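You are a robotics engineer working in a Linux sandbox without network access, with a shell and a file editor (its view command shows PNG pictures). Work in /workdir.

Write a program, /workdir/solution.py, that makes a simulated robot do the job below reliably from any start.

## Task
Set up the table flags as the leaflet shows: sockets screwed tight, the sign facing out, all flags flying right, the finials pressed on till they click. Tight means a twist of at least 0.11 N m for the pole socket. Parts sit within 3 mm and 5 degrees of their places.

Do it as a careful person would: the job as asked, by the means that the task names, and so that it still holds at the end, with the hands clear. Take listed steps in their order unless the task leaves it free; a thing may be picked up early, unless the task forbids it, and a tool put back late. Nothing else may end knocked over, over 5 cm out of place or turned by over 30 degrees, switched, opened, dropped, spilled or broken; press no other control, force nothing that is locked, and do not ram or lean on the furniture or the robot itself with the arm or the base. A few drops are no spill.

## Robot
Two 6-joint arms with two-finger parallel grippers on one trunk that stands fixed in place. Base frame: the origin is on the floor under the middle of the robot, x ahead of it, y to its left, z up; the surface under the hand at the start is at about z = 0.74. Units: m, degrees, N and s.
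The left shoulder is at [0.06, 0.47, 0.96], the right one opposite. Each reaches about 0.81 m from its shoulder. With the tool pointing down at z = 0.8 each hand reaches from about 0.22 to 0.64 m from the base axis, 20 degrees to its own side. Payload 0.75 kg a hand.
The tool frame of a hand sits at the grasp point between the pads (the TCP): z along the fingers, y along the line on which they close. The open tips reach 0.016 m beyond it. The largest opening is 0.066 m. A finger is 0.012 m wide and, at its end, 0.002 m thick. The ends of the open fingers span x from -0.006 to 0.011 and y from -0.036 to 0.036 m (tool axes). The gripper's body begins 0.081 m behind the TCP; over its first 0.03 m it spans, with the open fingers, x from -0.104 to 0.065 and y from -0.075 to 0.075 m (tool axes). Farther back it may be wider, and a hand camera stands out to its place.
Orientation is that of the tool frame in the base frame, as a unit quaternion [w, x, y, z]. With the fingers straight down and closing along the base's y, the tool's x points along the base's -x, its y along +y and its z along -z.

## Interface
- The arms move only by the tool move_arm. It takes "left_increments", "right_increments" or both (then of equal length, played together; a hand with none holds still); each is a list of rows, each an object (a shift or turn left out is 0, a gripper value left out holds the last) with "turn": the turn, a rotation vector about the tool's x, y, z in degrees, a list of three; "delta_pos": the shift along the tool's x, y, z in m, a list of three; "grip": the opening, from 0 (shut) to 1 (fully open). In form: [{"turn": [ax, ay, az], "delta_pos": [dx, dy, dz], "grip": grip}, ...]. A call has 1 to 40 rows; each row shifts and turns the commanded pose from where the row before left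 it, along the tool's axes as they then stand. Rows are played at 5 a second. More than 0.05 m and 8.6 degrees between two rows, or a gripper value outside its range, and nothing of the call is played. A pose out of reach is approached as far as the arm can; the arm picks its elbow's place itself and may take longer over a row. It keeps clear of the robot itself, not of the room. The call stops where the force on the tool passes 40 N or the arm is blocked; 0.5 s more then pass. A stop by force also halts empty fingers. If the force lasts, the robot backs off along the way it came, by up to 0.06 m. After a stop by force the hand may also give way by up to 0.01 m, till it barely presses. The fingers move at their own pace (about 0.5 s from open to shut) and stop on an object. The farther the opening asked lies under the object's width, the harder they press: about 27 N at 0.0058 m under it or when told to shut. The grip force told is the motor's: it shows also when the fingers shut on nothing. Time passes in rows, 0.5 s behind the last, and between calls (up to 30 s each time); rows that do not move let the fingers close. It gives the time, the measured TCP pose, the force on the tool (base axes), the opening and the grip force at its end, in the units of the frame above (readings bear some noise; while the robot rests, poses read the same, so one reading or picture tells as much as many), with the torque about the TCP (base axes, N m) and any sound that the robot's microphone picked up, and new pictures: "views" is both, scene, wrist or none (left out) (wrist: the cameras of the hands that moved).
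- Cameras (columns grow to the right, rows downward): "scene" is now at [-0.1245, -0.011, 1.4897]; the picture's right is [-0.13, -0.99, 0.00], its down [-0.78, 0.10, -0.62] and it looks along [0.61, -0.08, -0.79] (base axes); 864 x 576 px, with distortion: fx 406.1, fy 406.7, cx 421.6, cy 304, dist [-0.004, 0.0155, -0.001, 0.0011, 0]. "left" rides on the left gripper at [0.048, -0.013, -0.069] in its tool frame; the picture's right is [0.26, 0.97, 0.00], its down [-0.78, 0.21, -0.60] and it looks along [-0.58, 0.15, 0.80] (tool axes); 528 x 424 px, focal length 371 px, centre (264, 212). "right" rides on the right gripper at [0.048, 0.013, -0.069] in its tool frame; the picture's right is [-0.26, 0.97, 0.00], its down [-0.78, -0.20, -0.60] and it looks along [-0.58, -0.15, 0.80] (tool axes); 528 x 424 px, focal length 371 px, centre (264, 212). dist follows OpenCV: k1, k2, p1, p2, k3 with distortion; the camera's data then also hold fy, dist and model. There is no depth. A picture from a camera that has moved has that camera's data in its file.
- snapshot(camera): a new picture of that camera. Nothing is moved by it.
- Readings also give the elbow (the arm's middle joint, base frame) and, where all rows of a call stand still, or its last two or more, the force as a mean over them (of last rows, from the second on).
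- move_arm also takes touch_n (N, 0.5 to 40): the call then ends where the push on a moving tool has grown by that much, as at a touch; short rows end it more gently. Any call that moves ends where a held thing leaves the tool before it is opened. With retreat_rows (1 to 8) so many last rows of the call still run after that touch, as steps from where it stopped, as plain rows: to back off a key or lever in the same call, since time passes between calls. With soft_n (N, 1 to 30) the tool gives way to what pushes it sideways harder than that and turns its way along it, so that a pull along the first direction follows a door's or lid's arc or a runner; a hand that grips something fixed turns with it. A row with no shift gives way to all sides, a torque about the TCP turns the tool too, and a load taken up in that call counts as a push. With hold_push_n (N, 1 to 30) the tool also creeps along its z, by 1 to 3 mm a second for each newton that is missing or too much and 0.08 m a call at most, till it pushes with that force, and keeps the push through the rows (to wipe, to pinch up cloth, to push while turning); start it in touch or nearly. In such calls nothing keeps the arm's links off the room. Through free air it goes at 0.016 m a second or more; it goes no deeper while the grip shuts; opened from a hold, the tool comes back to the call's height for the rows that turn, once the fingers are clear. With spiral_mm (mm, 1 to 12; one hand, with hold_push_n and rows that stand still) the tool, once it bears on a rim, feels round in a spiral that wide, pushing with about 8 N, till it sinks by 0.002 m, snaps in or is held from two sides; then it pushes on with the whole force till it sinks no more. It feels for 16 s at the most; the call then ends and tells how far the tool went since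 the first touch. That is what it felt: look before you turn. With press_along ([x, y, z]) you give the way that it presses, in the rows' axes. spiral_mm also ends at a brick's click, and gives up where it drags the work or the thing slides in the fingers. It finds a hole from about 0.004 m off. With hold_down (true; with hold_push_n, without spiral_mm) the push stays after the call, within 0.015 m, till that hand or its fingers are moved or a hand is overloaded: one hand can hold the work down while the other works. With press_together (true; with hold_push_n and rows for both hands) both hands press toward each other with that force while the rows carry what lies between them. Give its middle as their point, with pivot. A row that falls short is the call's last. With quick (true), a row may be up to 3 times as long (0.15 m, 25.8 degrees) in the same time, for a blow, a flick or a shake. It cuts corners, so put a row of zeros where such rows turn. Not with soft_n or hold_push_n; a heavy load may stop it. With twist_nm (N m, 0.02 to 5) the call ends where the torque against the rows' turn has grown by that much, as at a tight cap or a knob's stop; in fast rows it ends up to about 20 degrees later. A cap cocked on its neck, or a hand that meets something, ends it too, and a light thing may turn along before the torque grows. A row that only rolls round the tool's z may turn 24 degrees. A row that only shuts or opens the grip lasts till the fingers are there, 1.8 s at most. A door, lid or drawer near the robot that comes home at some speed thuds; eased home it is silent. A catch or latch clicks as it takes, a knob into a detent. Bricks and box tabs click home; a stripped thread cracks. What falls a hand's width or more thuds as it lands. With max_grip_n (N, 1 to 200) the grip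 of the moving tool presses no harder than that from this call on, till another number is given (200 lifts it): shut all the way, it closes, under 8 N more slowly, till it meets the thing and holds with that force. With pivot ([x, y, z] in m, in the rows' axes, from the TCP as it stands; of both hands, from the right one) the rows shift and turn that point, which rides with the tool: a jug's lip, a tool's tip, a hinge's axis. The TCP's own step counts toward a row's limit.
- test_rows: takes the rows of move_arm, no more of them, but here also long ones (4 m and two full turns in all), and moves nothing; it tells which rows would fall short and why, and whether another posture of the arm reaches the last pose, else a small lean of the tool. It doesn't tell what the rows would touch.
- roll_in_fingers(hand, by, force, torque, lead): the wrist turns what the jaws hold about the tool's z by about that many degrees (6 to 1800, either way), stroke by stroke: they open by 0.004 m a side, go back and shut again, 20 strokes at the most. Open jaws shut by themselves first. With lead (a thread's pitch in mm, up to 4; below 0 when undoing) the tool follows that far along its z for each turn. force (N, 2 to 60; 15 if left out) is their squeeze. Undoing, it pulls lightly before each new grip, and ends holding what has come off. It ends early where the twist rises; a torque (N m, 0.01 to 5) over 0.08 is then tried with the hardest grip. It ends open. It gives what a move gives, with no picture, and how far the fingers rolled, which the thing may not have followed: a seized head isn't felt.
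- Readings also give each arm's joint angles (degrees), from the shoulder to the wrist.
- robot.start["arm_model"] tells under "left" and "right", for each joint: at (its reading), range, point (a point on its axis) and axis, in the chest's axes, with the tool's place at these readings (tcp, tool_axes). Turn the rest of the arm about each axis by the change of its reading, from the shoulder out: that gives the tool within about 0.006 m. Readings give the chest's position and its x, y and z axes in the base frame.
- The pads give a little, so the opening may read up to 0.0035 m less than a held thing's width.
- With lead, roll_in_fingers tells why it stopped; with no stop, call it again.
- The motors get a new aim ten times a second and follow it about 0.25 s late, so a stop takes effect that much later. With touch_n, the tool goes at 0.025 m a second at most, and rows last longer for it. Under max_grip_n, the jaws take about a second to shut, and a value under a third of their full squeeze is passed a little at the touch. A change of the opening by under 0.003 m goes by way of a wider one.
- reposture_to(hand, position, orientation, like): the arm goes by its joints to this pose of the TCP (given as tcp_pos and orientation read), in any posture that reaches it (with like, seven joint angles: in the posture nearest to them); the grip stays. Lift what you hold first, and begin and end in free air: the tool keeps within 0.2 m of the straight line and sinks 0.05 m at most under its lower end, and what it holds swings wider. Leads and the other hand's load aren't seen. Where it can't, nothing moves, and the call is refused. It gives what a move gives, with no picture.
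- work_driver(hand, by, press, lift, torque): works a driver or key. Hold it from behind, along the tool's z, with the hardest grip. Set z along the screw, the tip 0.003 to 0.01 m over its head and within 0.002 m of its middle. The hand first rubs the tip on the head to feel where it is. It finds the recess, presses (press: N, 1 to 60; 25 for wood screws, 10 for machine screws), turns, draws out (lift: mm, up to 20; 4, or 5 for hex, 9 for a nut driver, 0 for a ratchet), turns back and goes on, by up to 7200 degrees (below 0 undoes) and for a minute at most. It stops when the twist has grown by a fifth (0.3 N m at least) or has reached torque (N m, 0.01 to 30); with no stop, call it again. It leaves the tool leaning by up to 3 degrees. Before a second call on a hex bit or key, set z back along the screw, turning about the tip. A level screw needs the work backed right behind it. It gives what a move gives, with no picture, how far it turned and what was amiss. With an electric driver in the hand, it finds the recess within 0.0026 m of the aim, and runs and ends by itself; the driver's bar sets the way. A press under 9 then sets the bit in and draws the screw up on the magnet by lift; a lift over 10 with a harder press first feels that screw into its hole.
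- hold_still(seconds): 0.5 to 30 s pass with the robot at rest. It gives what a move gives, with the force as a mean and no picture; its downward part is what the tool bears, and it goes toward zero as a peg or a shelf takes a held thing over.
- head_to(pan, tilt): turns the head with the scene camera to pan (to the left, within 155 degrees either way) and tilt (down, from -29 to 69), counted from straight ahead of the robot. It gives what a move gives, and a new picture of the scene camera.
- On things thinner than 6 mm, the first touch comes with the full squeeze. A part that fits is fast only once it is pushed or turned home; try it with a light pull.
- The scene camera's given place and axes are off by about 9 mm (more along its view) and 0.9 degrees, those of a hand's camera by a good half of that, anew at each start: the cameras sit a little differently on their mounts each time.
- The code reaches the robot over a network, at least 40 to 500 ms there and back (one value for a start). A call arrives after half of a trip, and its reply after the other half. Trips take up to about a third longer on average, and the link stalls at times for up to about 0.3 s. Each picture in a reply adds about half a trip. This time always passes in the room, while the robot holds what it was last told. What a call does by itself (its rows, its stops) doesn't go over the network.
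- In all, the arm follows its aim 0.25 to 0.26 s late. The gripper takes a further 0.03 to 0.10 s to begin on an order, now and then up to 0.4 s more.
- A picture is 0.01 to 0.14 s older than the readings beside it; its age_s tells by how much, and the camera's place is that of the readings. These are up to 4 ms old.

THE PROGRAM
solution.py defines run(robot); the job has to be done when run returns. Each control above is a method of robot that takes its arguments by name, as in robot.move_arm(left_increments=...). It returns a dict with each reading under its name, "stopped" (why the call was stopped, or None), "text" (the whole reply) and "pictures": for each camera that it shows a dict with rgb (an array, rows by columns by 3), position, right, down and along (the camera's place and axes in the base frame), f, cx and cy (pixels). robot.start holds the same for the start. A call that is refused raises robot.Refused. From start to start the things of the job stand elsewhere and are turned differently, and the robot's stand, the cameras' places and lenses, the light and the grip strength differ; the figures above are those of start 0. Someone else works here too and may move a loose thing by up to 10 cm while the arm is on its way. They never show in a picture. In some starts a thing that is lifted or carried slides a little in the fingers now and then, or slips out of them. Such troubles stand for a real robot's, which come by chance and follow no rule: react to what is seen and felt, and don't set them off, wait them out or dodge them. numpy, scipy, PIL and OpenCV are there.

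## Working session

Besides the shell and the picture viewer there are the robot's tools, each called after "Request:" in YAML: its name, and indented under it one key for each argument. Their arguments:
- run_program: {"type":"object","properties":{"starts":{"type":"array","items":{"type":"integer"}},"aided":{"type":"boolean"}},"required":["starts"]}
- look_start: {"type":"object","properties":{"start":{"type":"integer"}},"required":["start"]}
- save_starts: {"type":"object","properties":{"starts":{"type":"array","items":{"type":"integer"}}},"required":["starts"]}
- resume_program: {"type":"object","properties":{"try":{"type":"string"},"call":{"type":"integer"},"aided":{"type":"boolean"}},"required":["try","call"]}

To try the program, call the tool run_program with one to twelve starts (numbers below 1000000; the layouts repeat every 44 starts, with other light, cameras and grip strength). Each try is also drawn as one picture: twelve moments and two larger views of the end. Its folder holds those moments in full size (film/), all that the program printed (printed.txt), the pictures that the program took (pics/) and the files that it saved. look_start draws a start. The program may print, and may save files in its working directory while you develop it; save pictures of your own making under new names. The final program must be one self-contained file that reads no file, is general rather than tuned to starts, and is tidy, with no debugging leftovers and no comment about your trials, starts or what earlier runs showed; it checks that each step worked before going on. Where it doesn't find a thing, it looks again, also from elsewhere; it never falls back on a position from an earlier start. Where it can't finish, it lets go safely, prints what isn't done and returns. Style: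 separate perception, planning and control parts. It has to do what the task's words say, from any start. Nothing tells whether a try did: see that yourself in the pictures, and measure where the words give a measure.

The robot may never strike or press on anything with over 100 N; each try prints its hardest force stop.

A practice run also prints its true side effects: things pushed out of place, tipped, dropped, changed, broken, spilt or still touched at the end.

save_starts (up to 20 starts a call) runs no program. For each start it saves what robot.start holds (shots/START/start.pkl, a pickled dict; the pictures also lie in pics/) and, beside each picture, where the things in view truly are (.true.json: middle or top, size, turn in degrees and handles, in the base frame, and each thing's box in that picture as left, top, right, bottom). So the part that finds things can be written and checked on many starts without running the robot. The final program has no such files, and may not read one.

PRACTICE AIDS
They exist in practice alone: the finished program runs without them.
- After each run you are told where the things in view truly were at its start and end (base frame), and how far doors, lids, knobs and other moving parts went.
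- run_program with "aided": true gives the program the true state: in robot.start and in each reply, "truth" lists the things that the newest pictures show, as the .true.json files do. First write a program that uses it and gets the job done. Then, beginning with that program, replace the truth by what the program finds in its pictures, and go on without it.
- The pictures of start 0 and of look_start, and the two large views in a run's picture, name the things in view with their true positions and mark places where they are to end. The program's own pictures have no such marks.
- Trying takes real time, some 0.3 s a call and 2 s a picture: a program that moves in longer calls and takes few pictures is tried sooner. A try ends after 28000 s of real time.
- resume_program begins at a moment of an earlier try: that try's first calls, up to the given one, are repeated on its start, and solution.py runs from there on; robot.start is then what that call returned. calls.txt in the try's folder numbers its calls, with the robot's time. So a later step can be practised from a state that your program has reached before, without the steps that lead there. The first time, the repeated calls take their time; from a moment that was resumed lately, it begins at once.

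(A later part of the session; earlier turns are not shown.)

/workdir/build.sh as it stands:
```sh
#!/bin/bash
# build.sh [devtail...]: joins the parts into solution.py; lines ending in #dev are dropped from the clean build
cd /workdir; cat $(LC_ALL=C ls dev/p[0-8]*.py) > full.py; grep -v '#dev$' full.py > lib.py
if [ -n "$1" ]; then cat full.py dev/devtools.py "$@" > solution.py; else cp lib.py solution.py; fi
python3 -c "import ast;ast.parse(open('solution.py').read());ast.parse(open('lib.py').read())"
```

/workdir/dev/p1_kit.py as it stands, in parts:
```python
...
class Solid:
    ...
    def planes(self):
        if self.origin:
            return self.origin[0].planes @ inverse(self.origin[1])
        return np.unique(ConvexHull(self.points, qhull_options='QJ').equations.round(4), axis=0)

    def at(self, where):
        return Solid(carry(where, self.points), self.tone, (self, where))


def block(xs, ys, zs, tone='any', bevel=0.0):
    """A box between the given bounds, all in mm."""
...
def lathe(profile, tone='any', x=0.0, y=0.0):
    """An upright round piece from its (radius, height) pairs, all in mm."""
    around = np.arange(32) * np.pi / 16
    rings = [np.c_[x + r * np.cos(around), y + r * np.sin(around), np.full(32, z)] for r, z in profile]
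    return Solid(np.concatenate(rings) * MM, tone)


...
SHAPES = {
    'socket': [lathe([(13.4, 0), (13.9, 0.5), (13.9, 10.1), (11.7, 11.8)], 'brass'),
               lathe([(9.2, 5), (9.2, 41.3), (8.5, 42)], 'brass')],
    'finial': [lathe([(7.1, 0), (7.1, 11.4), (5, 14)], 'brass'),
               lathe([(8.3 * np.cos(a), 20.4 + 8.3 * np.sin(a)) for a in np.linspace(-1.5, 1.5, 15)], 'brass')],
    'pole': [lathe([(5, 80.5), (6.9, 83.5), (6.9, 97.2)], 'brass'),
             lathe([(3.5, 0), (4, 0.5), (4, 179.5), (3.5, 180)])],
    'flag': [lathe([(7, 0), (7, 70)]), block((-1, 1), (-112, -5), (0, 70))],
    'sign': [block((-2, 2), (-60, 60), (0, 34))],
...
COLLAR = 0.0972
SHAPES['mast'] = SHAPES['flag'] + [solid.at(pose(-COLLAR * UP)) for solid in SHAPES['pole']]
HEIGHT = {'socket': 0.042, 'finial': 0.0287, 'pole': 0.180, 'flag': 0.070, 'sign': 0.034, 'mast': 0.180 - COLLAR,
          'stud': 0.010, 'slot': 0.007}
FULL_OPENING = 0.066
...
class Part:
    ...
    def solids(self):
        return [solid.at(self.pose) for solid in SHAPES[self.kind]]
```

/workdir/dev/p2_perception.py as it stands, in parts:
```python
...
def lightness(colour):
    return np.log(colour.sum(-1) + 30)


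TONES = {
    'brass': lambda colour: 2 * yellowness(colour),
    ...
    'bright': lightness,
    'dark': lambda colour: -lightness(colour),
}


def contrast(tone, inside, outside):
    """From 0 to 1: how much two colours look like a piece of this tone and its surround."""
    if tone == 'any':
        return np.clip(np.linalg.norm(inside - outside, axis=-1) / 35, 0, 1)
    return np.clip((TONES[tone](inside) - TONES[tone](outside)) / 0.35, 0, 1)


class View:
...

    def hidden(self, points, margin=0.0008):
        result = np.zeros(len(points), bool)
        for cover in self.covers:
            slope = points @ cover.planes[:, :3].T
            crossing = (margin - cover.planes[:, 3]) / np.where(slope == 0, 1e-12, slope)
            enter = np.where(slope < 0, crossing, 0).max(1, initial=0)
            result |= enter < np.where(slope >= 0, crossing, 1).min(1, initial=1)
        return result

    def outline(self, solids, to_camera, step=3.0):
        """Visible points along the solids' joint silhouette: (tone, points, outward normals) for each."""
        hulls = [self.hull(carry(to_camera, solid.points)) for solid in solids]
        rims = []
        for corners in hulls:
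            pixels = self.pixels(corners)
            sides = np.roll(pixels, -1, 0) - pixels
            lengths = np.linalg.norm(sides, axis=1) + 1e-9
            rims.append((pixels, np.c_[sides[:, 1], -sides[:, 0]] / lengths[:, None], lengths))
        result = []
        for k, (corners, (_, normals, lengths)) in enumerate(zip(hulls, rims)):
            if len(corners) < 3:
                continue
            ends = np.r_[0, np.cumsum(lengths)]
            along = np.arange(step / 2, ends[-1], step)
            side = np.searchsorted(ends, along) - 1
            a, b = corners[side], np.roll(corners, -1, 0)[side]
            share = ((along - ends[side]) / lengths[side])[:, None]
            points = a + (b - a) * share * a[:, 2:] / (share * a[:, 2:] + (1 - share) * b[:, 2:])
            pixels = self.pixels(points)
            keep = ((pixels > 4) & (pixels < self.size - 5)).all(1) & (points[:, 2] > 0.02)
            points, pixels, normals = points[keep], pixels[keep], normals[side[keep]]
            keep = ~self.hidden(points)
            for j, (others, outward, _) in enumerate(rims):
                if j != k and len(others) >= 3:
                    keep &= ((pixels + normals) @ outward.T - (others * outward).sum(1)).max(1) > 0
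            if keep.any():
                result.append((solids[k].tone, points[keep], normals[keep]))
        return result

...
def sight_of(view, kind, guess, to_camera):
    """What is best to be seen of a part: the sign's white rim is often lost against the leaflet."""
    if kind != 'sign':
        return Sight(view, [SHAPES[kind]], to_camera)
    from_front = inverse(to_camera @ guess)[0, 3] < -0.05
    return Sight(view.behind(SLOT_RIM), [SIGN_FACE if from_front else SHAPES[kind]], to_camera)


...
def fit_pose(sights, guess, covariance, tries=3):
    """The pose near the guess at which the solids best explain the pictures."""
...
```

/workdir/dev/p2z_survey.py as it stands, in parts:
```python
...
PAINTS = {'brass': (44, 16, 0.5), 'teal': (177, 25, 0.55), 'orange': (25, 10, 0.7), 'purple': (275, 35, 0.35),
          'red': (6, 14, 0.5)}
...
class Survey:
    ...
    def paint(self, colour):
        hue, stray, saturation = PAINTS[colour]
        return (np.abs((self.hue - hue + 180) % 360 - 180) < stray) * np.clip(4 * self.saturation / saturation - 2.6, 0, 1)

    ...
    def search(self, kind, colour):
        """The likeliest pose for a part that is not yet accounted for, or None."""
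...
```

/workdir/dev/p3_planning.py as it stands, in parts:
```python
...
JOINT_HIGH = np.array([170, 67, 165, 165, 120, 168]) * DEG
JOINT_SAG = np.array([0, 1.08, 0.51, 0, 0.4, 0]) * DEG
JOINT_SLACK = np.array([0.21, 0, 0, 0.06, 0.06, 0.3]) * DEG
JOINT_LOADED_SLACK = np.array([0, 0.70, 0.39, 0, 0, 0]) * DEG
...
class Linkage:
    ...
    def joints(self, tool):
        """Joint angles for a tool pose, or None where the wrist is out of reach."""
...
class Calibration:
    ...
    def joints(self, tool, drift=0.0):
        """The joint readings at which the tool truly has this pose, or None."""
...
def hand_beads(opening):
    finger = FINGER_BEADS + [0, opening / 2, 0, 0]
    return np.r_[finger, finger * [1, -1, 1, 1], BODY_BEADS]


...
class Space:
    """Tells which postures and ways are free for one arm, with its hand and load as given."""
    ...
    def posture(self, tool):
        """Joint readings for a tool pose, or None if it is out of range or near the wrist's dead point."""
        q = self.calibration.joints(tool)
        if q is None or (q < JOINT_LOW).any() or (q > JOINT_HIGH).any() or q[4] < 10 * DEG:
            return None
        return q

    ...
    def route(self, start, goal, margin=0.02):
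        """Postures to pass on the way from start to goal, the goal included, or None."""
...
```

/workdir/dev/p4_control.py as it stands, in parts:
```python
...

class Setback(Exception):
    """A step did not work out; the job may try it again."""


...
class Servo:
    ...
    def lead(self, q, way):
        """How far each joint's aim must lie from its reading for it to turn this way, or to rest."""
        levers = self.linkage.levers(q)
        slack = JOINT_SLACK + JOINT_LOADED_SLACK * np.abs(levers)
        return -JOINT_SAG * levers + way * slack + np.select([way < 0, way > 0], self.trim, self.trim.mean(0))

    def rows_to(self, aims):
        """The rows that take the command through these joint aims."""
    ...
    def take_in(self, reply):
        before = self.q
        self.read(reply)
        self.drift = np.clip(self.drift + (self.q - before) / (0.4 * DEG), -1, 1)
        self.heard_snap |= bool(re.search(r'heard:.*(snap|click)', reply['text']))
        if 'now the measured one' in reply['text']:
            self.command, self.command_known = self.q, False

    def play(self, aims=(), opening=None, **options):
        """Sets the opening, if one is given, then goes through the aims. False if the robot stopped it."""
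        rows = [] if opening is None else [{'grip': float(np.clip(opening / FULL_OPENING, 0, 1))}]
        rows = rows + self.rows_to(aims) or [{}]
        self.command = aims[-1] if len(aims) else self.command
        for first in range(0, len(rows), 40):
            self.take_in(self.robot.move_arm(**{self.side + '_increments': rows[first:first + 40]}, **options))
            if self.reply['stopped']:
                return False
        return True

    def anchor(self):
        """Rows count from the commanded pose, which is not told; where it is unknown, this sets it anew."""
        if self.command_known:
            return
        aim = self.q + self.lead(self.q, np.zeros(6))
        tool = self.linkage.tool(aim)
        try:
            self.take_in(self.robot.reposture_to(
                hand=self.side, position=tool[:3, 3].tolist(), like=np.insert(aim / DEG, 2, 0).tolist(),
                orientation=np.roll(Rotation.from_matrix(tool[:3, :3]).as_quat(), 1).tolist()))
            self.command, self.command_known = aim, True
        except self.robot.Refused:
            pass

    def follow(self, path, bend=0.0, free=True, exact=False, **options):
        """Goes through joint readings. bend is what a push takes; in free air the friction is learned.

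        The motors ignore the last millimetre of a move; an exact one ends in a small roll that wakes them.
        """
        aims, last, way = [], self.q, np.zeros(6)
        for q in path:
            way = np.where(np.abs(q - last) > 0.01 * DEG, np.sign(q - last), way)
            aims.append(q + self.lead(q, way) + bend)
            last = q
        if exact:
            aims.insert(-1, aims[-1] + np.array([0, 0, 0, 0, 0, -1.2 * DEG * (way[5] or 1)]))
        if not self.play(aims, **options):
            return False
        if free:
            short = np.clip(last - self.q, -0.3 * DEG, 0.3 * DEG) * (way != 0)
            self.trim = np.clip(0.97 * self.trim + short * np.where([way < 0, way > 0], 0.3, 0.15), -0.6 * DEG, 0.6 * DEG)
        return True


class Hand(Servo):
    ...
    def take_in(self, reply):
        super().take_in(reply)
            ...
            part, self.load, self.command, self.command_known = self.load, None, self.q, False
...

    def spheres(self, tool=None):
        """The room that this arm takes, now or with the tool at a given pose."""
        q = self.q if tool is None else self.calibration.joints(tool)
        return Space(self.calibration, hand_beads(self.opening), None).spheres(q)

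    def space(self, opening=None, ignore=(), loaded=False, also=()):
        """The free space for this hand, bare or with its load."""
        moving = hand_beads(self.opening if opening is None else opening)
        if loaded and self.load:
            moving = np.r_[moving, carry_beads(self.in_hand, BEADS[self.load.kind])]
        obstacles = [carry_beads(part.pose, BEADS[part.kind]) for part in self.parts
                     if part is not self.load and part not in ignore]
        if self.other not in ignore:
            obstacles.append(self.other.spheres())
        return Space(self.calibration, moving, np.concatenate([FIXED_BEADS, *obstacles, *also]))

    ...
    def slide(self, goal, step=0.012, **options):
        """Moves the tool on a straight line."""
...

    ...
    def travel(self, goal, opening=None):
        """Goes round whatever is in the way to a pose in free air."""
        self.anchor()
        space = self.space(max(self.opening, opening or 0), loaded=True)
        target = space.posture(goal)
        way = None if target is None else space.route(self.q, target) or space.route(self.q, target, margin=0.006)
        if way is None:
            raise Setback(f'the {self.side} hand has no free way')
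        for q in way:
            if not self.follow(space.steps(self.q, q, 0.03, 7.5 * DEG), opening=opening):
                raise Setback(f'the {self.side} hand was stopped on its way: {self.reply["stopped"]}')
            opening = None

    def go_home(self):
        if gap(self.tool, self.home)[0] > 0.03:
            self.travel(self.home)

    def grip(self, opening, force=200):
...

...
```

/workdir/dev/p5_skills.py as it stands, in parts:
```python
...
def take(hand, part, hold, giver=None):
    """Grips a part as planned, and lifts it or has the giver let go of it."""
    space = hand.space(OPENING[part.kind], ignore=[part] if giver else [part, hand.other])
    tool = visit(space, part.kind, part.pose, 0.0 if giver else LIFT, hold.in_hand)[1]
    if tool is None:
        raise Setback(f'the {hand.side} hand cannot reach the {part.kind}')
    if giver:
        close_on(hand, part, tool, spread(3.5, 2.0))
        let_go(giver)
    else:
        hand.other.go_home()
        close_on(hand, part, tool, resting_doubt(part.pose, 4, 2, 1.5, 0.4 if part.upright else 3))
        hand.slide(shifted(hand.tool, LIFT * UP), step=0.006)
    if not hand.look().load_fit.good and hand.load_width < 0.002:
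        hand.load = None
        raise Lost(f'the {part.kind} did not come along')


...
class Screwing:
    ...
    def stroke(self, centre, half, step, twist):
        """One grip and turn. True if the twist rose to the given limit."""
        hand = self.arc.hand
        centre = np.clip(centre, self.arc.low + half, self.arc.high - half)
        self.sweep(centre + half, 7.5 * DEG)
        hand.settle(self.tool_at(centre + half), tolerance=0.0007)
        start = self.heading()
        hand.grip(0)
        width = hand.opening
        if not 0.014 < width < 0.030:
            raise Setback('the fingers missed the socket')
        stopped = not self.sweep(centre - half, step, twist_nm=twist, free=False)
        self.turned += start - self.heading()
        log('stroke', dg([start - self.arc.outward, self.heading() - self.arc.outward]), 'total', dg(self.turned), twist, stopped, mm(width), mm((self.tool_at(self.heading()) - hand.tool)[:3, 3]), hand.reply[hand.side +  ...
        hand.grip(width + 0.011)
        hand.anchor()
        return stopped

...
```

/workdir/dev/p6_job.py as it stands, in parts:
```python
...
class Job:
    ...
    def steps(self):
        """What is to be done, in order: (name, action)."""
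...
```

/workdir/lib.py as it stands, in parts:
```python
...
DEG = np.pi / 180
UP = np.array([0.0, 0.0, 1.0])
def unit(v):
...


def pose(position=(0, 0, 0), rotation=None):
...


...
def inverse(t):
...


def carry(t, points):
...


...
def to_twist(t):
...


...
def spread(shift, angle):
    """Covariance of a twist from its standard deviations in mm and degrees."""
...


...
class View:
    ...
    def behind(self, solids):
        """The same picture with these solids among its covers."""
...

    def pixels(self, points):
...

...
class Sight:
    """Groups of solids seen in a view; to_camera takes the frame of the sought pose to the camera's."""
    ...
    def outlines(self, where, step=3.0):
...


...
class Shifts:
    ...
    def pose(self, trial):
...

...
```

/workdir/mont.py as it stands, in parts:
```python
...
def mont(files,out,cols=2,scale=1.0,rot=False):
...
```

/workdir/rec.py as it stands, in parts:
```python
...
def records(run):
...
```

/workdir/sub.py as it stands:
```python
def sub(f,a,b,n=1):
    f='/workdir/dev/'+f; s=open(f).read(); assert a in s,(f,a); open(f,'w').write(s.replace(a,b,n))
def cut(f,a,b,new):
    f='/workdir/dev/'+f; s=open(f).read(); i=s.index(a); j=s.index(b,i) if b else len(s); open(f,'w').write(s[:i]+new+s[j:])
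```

View /workdir/v/a.png

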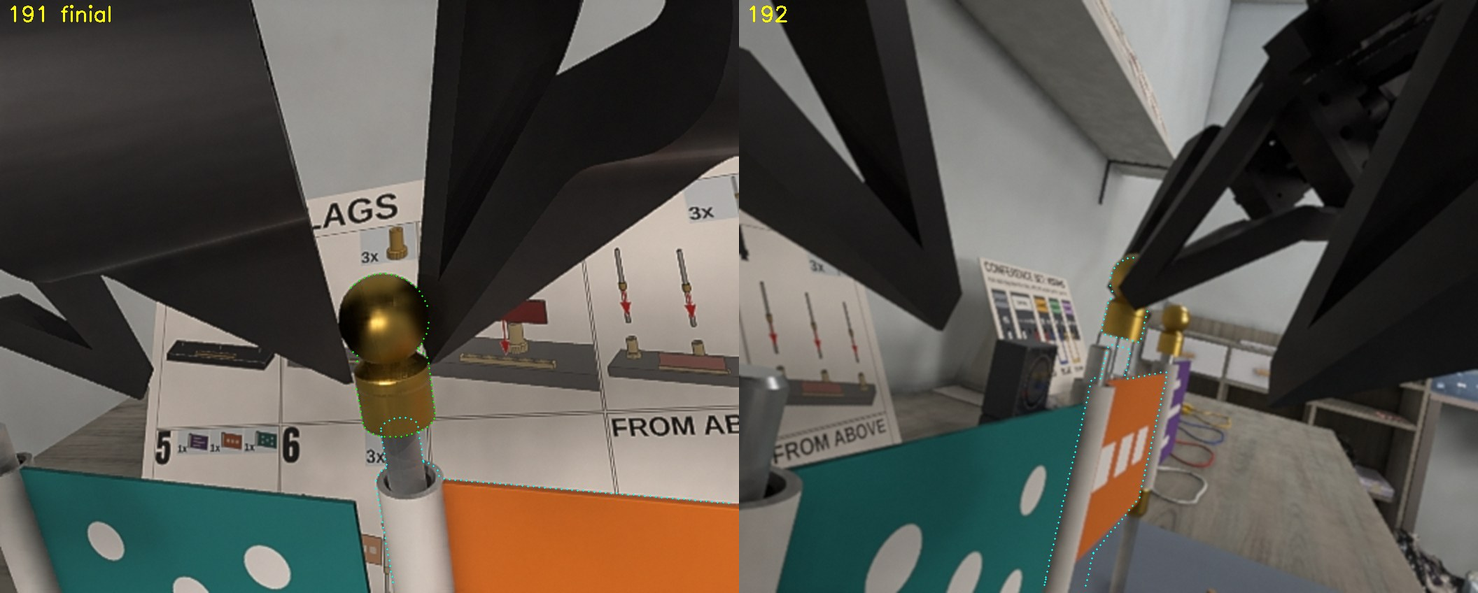

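```bash
cd /workdir; cp -r dev dev_028; python3 - <<'E'
from sub import *
# ---------- servo
sub('p3_planning.py',"JOINT_SAG = np.array([0, 1.08, 0.51, 0, 0.4, 0]) * DEG\nJOINT_SLACK = np.array([0.21, 0,","JOINT_SAG = np.array([0, 1.08, 0.51, 0.45, 0.4, 0]) * DEG\nJOINT_SLACK = np.array([0.26, 0,")
sub('p4_control.py',"if 'now the measured one' in reply['text']:","if re.search('now the measured one|out of reach', reply['text']):")
cut('p4_control.py',"    def play(self","    def follow(self",'''    def play(self, aims=(), opening=None, **options):
        """Sets the opening, if one is given, then goes through the aims. False if a twist limit ended it."""
        rows = [] if opening is None else [{'grip': float(np.clip(opening / FULL_OPENING, 0, 1))}]
        rows = rows + self.rows_to(aims) or [{}]
        self.command = aims[-1] if len(aims) else self.command
        for first in range(0, len(rows), 40):
            self.take_in(self.robot.move_arm(**{self.side + '_increments': rows[first:first + 40]}, **options))
            stopped = self.reply['stopped']
            if stopped and 'torque grew' in self.reply['text']:
                return False
            if stopped or 'out of reach' in self.reply['text']:
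                raise Setback(f'the {self.side} arm was stopped: {stopped or "out of reach"}')
        return True

    def anchor(self):
        """Rows count from the commanded pose, which is not told; this sets it outright."""
        aim = self.command if self.command_known else self.q + self.lead(self.q, np.zeros(6))
        tool = self.linkage.tool(aim)
        with suppress(self.robot.Refused):
            self.take_in(self.robot.reposture_to(
                hand=self.side, position=tool[:3, 3].tolist(), like=np.insert(aim / DEG, 2, 0).tolist(),
                orientation=np.roll(Rotation.from_matrix(tool[:3, :3]).as_quat(), 1).tolist()))
            self.command, self.command_known = aim, True

''')
sub('p4_control.py','''        aims, last, way = [], self.q, np.zeros(6)
''','''        if not self.command_known:
            self.anchor()
        aims, last, way = [], self.q, np.zeros(6)
''')
sub('p4_control.py','''            short = np.clip(last - self.q, -0.3 * DEG, 0.3 * DEG) * (way != 0)
            self.trim = np.clip(0.97 * self.trim + short * np.where([way < 0, way > 0], 0.3, 0.15), -0.6 * DEG, 0.6 * DEG)
''','''            short = np.clip(last - self.q, -0.4 * DEG, 0.4 * DEG) * (way != 0) * TRIM_RATE
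            self.trim = np.clip(0.98 * self.trim + short * np.where([way < 0, way > 0], 1.0, 0.5), -DEG, DEG)
''')
sub('p4_control.py','''class Setback(Exception):''','''TRIM_RATE = np.array([0.3, 0.3, 0.3, 0.2, 0.2, 0.2])


class Setback(Exception):''')
cut('p4_control.py','''        self.anchor()
        space = self.space(max''',"    def go_home",'''        space = self.space(max(self.opening, opening or 0), loaded=True)
        target = space.posture(goal)
        way = None if target is None else space.route(self.q, target) or space.route(self.q, target, margin=0.006)
        if way is None:
            raise Setback(f'the {self.side} hand has no free way')
        for q in way:
            self.follow(space.steps(self.q, q, 0.03, 7.5 * DEG), opening=opening)
            opening = None
        self.anchor()

''')
cut('p4_control.py','''    def spheres(self, tool=None):''',"    def space(",'''    def spheres(self, tool=None):
        """The room that this arm takes, now or with the tool at a given pose; the robot wants a margin round its links."""
        q = self.q if tool is None else self.calibration.joints(tool)
        spheres = Space(self.calibration, hand_beads(self.opening), None).spheres(q)
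        spheres[spheres[:, 3] > 0.018, 3] += 0.018
        return spheres

''')
sub('p5_skills.py',"        hand.grip(width + 0.011)\n        hand.anchor()\n","        hand.grip(width + 0.011)\n")
sub('p6_job.py',"            hand.anchor()\n            hand.slide(shifted","            hand.slide(shifted")
sub('p6_job.py',"                    hand.anchor()\n","")
# ---------- perception
sub('p2_perception.py','''    if tone == 'any':
        return np.clip(np.linalg.norm(inside - outside, axis=-1) / 35, 0, 1)
    return np.clip((TONES[tone](inside) - TONES[tone](outside)) / 0.35, 0, 1)
''','''    if tone in TONES:
        return np.clip((TONES[tone](inside) - TONES[tone](outside)) / 0.35, 0, 1)
    return np.clip(np.linalg.norm(inside - outside, axis=-1) / 35, 0, 1) * np.clip(SHADES[tone](inside), 0, 1)
''')
sub('p2_perception.py','''TONES = {''','''def saturation(colour):
    return np.ptp(colour, axis=-1) / (colour.max(-1) + 20)


# A tone is stronger in a piece than round it; a shade only tells what the piece itself looks like.
TONES = {''')
sub('p2_perception.py','''    'dark': lambda colour: -lightness(colour),
}
''','''    'dark': lambda colour: -lightness(colour),
}
SHADES = {
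    'any': lambda colour: 1.0,
    'pale': lambda colour: (0.42 - saturation(colour)) / 0.15,
    'dyed': lambda colour: (saturation(colour) - 0.10) / 0.12,
}
''')
cut('p2_perception.py',"    def hidden(self","    def outline",'''    @staticmethod
    def hidden(points, covers, margin):
        result = np.zeros(len(points), bool)
        for cover in covers:
            slope = points @ cover.planes[:, :3].T
            crossing = (margin - cover.planes[:, 3]) / np.where(slope == 0, 1e-12, slope)
            enter = np.where(slope < 0, crossing, 0).max(1, initial=0)
            result |= enter < np.where(slope >= 0, crossing, 1).min(1, initial=1)
        return result

''')
sub('p2_perception.py','''"""Visible points along the solids' joint silhouette: (tone, points, outward normals) for each."""''','''"""Visible points along the silhouettes: (tone, points, outward normals) for each. Like tones merge."""''')
sub('p2_perception.py','''            keep = ~self.hidden(points)
            for j, (others, outward, _) in enumerate(rims):
                if j != k and len(others) >= 3:
''','''            unlike = [solid.at(to_camera) for solid in solids if solid.tone != solids[k].tone]
            keep = ~(self.hidden(points, self.covers, 0.0008) | self.hidden(points, unlike, -0.0003))
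            for j, (others, outward, _) in enumerate(rims):
                if j != k and len(others) >= 3 and solids[j].tone == solids[k].tone:
''')
sub('p1_kit.py',"lathe([(3.5, 0), (4, 0.5), (4, 179.5), (3.5, 180)])],\n    'flag': [lathe([(7, 0), (7, 70)]), block((-1, 1), (-112, -5), (0, 70))],","lathe([(3.5, 0), (4, 0.5), (4, 179.5), (3.5, 180)], 'pale')],\n    'flag': [lathe([(7, 0), (7, 70)], 'pale'), block((-1, 1), (-112, -6.9), (0, 70), 'dyed')],")
sub('p2z_survey.py',"hue, stray, saturation = PAINTS[colour]\n        return (np.abs((self.hue - hue + 180) % 360 - 180) < stray) * np.clip(4 * self.saturation / saturation - 2.6, 0, 1)","hue, stray, usual = PAINTS[colour]\n        return (np.abs((self.hue - hue + 180) % 360 - 180) < stray) * np.clip(4 * self.saturation / usual - 2.6, 0, 1)")
E
./build.sh; cat > ev.py <<'E'
from rec import *
import sys
def kind_of(r):
    g=r['groups']
    if len(g)!=1: return None
    sig=tuple(len(s[0]) for s in g[0])
    for k,v in SHAPES.items():
        if sig==tuple(len(s.points) for s in v): return k
def evaluate(run,kinds):
    for r in records(run):
        k=kind_of(r)
        if k in kinds:
            s=sight_of(run,r); s.groups=[SHAPES[k]]
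            f=fit_pose([s],r['guess'],r['cov'])
            tip=[0,0,HEIGHT[k] if k=='mast' else 0]
            d=carry(r['to_camera']@f.pose,tip)-carry(r['to_camera']@r['pose'],tip); ray=unit(carry(r['to_camera']@f.pose,tip))
            yield r,k,s,f,d@ray,np.linalg.norm(d-ray*(d@ray))
if __name__=='__main__':
    for run in sys.argv[2:]:
        n=0;sup={}
        for r,k,s,f,depth,lat in evaluate(run,sys.argv[1].split(',')):
            n+=1; sup.setdefault(k,[]).append((r['support'],f.support))
            if lat>0.0012 or f.support<r['support']-0.15: print(run,r['call'],r['n']+0,k,'sup %.2f->%.2f'%(r['support'],f.support),'depth %.1f lat %.1f'%(depth*1e3,lat*1e3))
        print(run,n,{k:np.mean(v,0).round(2) for k,v in sup.items()})
E
time (python3 ev.py mast,flag,pole 028_start11 028_start43 > s1.txt & python3 ev.py mast,flag,pole 028_start16 028_start6 > s2.txt; wait); cat s1.txt s2.txt | cut -c1-150
```

```text
028_start11 589 113 pole sup 0.63->0.65 depth -2.3 lat 1.8
028_start11 654 132 flag sup 0.97->0.97 depth -0.4 lat 1.9
028_start11 816 178 mast sup 0.92->0.91 depth -4.9 lat 1.4
028_start11 846 188 mast sup 0.72->0.70 depth -1.7 lat 5.8
028_start11 851 190 mast sup 0.72->0.72 depth -2.2 lat 5.9
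028_start11 854 192 mast sup 0.72->0.71 depth -1.6 lat 5.6
028_start11 862 193 mast sup 0.87->0.84 depth -2.4 lat 1.2
028_start11 863 194 mast sup 0.77->0.73 depth -1.9 lat 5.2
028_start11 866 196 mast sup 0.76->0.74 depth -2.0 lat 5.1
028_start11 875 198 mast sup 0.74->0.73 depth -2.8 lat 4.5
028_start11 877 200 mast sup 0.74->0.73 depth -2.4 lat 4.5
028_start11 885 201 mast sup 0.89->0.86 depth -3.7 lat 1.2
028_start11 886 202 mast sup 0.73->0.67 depth -0.6 lat 4.8
028_start11 893 203 mast sup 0.90->0.85 depth -3.9 lat 1.3
028_start11 894 204 mast sup 0.73->0.69 depth -2.4 lat 4.5
028_start11 897 206 mast sup 0.74->0.69 depth -2.1 lat 4.5
028_start11 910 208 mast sup 0.70->0.66 depth -3.4 lat 3.9
028_start11 915 209 mast sup 0.90->0.82 depth 0.1 lat 1.3
028_start11 916 210 mast sup 0.70->0.66 depth -3.7 lat 3.9
028_start11 930 213 mast sup 0.72->0.68 depth -3.2 lat 3.6
028_start11 935 215 mast sup 0.72->0.71 depth -3.7 lat 3.5
028_start11 939 216 mast sup 0.84->0.79 depth -0.8 lat 1.6
028_start11 940 217 mast sup 0.72->0.71 depth -3.1 lat 3.6
028_start11 949 219 mast sup 0.69->0.70 depth -2.7 lat 3.8
028_start11 958 223 mast sup 0.69->0.69 depth -2.9 lat 3.7
028_start11 961 225 mast sup 0.69->0.70 depth -2.9 lat 3.6
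028_start11 970 227 mast sup 0.70->0.67 depth -2.3 lat 4.1
028_start11 975 228 mast sup 0.74->0.83 depth 0.3 lat 2.8
028_start11 976 229 mast sup 0.68->0.68 depth -1.8 lat 5.4
028_start11 981 231 mast sup 0.70->0.68 depth -2.5 lat 4.1
028_start11 986 233 mast sup 0.70->0.68 depth -2.9 lat 4.1
028_start11 994 234 mast sup 0.71->0.81 depth -1.1 lat 1.3
028_start11 995 235 mast sup 0.69->0.68 depth -2.9 lat 6.6
028_start11 998 236 mast sup 0.88->0.85 depth -3.7 lat 1.2
028_start11 999 237 mast sup 0.71->0.69 depth -3.1 lat 4.1
028_start11 1003 239 mast sup 0.70->0.69 depth -2.5 lat 4.3
028_start11 1011 240 mast sup 0.71->0.81 depth -0.2 lat 1.4
028_start11 1012 241 mast sup 0.74->0.71 depth -2.1 lat 5.3
028_start11 1017 243 mast sup 0.74->0.71 depth -2.2 lat 5.3
028_start11 1020 245 mast sup 0.74->0.71 depth -1.7 lat 5.3
028_start11 1034 247 mast sup 0.83->0.63 depth -1.5 lat 1.7
028_start11 1035 248 mast sup 0.74->0.70 depth -1.8 lat 5.2
028_start11 1038 250 mast sup 0.74->0.71 depth -2.3 lat 5.1
028_start11 1041 251 mast sup 0.86->0.82 depth -0.6 lat 1.3
028_start11 1042 252 mast sup 0.76->0.71 depth -1.8 lat 5.2
028_start11 1050 254 mast sup 0.74->0.71 depth -2.4 lat 5.3
028_start11 1053 256 mast sup 0.75->0.72 depth -2.1 lat 5.2
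028_start11 1062 258 mast sup 0.73->0.69 depth -2.3 lat 4.9
028_start11 1066 260 mast sup 0.72->0.70 depth -2.6 lat 4.8
028_start11 1073 261 mast sup 0.70->0.81 depth -3.1 lat 2.7
028_start11 1074 262 mast sup 0.72->0.68 depth -2.0 lat 5.2
028_start11 1078 264 mast sup 0.72->0.68 depth -2.0 lat 5.3
028_start11 1152 285 flag sup 0.77->0.70 depth -0.0 lat 2.3
028_start11 209 {'pole': array([0.84, 0.84]), 'flag': array([0.91, 0.89]), 'mast': array([0.79, 0.77])}
028_start43 627 108 pole sup 0.51->0.52 depth -0.7 lat 1.5
028_start43 666 119 pole sup 0.52->0.48 depth 0.1 lat 2.8
028_start43 678 123 pole sup 0.53->0.54 depth -0.0 lat 1.4
028_start43 932 190 flag sup 0.80->0.66 depth 0.2 lat 3.0
028_start43 140 {'pole': array([0.7, 0.7]), 'flag': array([0.89, 0.87]), 'mast': array([0.73, 0.76])}
028_start16 522 94 pole sup 0.88->0.88 depth 1.9 lat 1.7
028_start16 698 142 flag sup 0.92->0.82 depth -1.6 lat 2.3
028_start16 702 143 flag sup 0.92->0.84 depth -2.0 lat 1.2
028_start16 704 144 flag sup 0.92->0.85 depth -2.1 lat 1.3
028_start16 709 146 flag sup 0.94->0.86 depth -2.1 lat 1.3
028_start16 727 151 flag sup 0.77->0.89 depth -11.7 lat 3.5
028_start16 788 168 flag sup 0.77->0.74 depth -2.2 lat 2.7
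028_start16 826 181 mast sup 0.85->0.90 depth -2.1 lat 1.5
028_start16 869 197 mast sup 0.70->0.74 depth -1.3 lat 2.6
028_start16 872 199 mast sup 0.72->0.74 depth -1.9 lat 2.5
028_start16 881 201 mast sup 0.69->0.74 depth -1.9 lat 3.2
028_start16 889 203 mast sup 0.70->0.73 depth -2.6 lat 3.3
028_start16 893 205 mast sup 0.70->0.73 depth -1.9 lat 3.3
028_start16 902 207 mast sup 0.71->0.73 depth -2.7 lat 2.1
028_start16 909 209 mast sup 0.70->0.74 depth -2.9 lat 2.1
028_start16 918 211 mast sup 0.70->0.74 depth -2.1 lat 2.9
028_start16 921 213 mast sup 0.69->0.73 depth -2.0 lat 3.0
028_start16 987 233 flag sup 0.80->0.80 depth 2.1 lat 3.1
028_start16 993 234 flag sup 0.79->0.73 depth -1.7 lat 3.6
028_start16 163 {'pole': array([0.69, 0.69]), 'flag': array([0.9 , 0.86]), 'mast': array([0.79, 0.76])}
028_start6 767 132 pole sup 0.89->0.87 depth 1.7 lat 1.5
028_start6 798 141 pole sup 0.60->0.59 depth -0.0 lat 1.7
028_start6 809 145 pole sup 0.53->0.53 depth -0.0 lat 1.5
028_start6 811 147 pole sup 0.52->0.55 depth 0.1 lat 2.9
028_start6 989 191 flag sup 0.82->0.78 depth -2.1 lat 1.3
028_start6 992 193 flag sup 0.80->0.88 depth -10.5 lat 6.4
028_start6 1069 216 flag sup 0.73->0.73 depth -1.2 lat 4.6
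028_start6 1077 217 flag sup 0.82->0.90 depth 1.4 lat 2.3
028_start6 1134 234 mast sup 0.85->0.73 depth -0.6 lat 1.4
028_start6 1137 236 mast sup 0.83->0.73 depth -0.2 lat 1.3
028_start6 1194 251 mast sup 0.81->0.75 depth 0.1 lat 3.2
028_start6 1200 253 mast sup 0.77->0.78 depth -1.3 lat 3.3
028_start6 1215 259 mast sup 0.81->0.78 depth -1.8 lat 3.8
028_start6 136 {'pole': array([0.73, 0.73]), 'flag': array([0.91, 0.88]), 'mast': array([0.85, 0.82])}
real	0m36.526s
user	1m3.901s
sys	0m0.603s
```

```bash
cd /workdir; cat > ov.py <<'E'
from ev import *
from mont import mont
def overlay(s,poses,z=3,size=(200,170),centre=None):
    v=s.view; im=cv2.resize(v.rgb,None,fx=z,fy=z,interpolation=cv2.INTER_CUBIC)
    for p,col in poses:
        for _,pts,_ in s.outlines(p,3):
            for u in v.pixels(pts): cv2.circle(im,(int((u[0]+.5)*z),int((u[1]+.5)*z)),1,col,-1)
    c=v.pixels(carry(s.to_camera@poses[0][0],centre)); x=int(np.clip(c[0]-size[0]/2,0,528-size[0])); y=int(np.clip(c[1]-size[1]/2,0,424-size[1]))
    return Image.fromarray(im[y*z:(y+size[1])*z,x*z:(x+size[0])*z]).rotate(180)
if __name__=='__main__':
    ims=[]
    for a in sys.argv[1:]:
        run,calls=a.split(':'); calls=list(map(int,calls.split(',')))
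        for r in records(run):
            k=kind_of(r)
            if r['call'] in calls and k in('mast','flag','pole'):
                s=sight_of(run,r); s.groups=[SHAPES[k]]; f=fit_pose([s],r['guess'],r['cov'])
                ims.append(overlay(s,[(f.pose,(0,255,0)),(r['pose'],(255,0,255))],centre=[0,0,{'mast':.06,'flag':.035,'pole':.04}[k]]))
    mont(ims,'v/a.png',3)
E
python3 ov.py 028_start11:846,885,1034 028_start6:1134,992,1194
```

```text
(no output)
```

View /workdir/v/a.png

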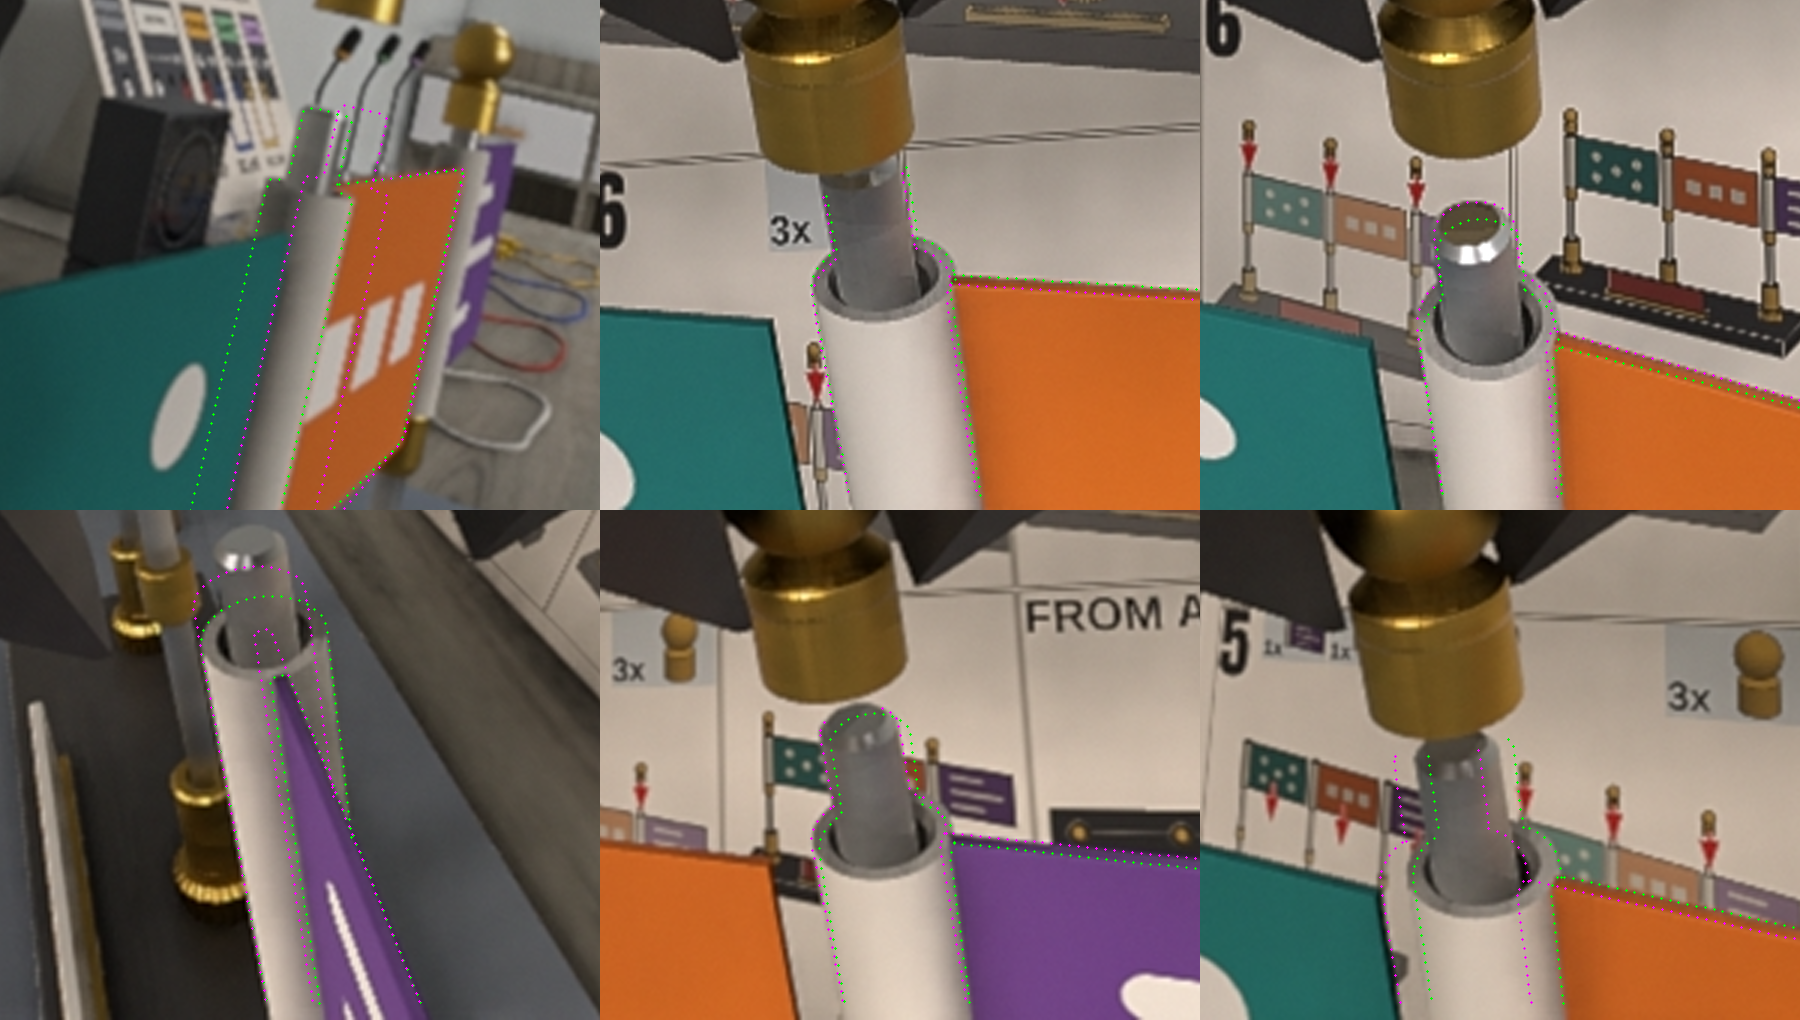

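```bash
cd /workdir; cat > t.py <<'E'
from ov import *
TIP=[lathe([(4,66),(4,81.8),(3,82.8)],'pale')]
for run in ('028_start11','028_start6','028_start16','028_start8','028_start29'):
    rows=[]
    for r in records(run):
        if kind_of(r)=='mast':
            s=sight_of(run,r); s.groups=[SHAPES['mast']]; f=fit_pose([s],r['guess'],r['cov'])
            d=np.linalg.norm(carry(r['to_camera']@f.pose,[0,0,.08]))
            if d>0.12: continue
            s.groups=[SHAPES['flag']]; g=fit_pose([s],f.pose,spread(1.0,1.0))
            v=s.view.behind([x.at(g.pose) for x in SHAPES['flag']])
            t=fit_pose([Sight(v,[TIP],r['to_camera'])],g.pose,spread(np.array([.3,1,1]),.1))
            rows.append(np.r_[f.support,g.support,t.support,t.points,to_twist(inverse(g.pose)@t.pose)[:3]*1e3,to_twist(g.pose)[3]/DEG])
    rows=np.array(rows); print(run,len(rows)); print(np.median(rows,0),rows.std(0))
E
python3 t.py
```

```text
028_start11 44
[ 0.835  0.848  0.843 16.    -0.015  0.74  -0.     2.466] [0.05  0.05  0.066 8.092 0.04  0.235 0.25  0.381]
028_start6 12
[ 0.777  0.798  0.834 24.    -0.042  1.113  0.     2.27 ] [0.047 0.055 0.04  6.182 0.063 0.153 0.246 0.522]
028_start16 20
[ 0.769  0.749  0.727 16.    -0.019  0.649 -0.     2.405] [ 0.067  0.088  0.108 10.071  0.044  0.417  0.133  0.425]
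028_start8 9
[ 0.895  0.532  0.952 28.    -0.001  0.728  0.     2.177] [ 0.314  0.355  0.299 10.328  0.026  0.453  0.154  0.262]
028_start29 11
[ 0.865  0.846  0.865 22.     0.018  0.788  0.     2.497] [0.042 0.071 0.104 9.59  0.047 0.884 0.156 0.702]
```

```bash
cd /workdir; python3 - <<'E'
from sub import *
sub('p1_kit.py',"lathe([(3.5, 0), (4, 0.5), (4, 179.5), (3.5, 180)], 'pale')","lathe([(3.1, 0), (4, 0.9), (4, 179.1), (3.1, 180)], 'pale')")
sub('p1_kit.py',"SHAPES['mast'] = SHAPES['flag'] + [solid.at(pose(-COLLAR * UP)) for solid in SHAPES['pole']]","""# A mast is a pole with its flag, whose loose sleeve hangs toward the cloth.
SHAPES['mast'] = ([solid.at(pose([0, -0.0007, 0])) for solid in SHAPES['flag']]
                  + [solid.at(pose(-COLLAR * UP)) for solid in SHAPES['pole']])""")
E
./build.sh; python3 ov.py 028_start11:846,885,1034 028_start6:1134,1137,1194
```

```text
(no output)
```

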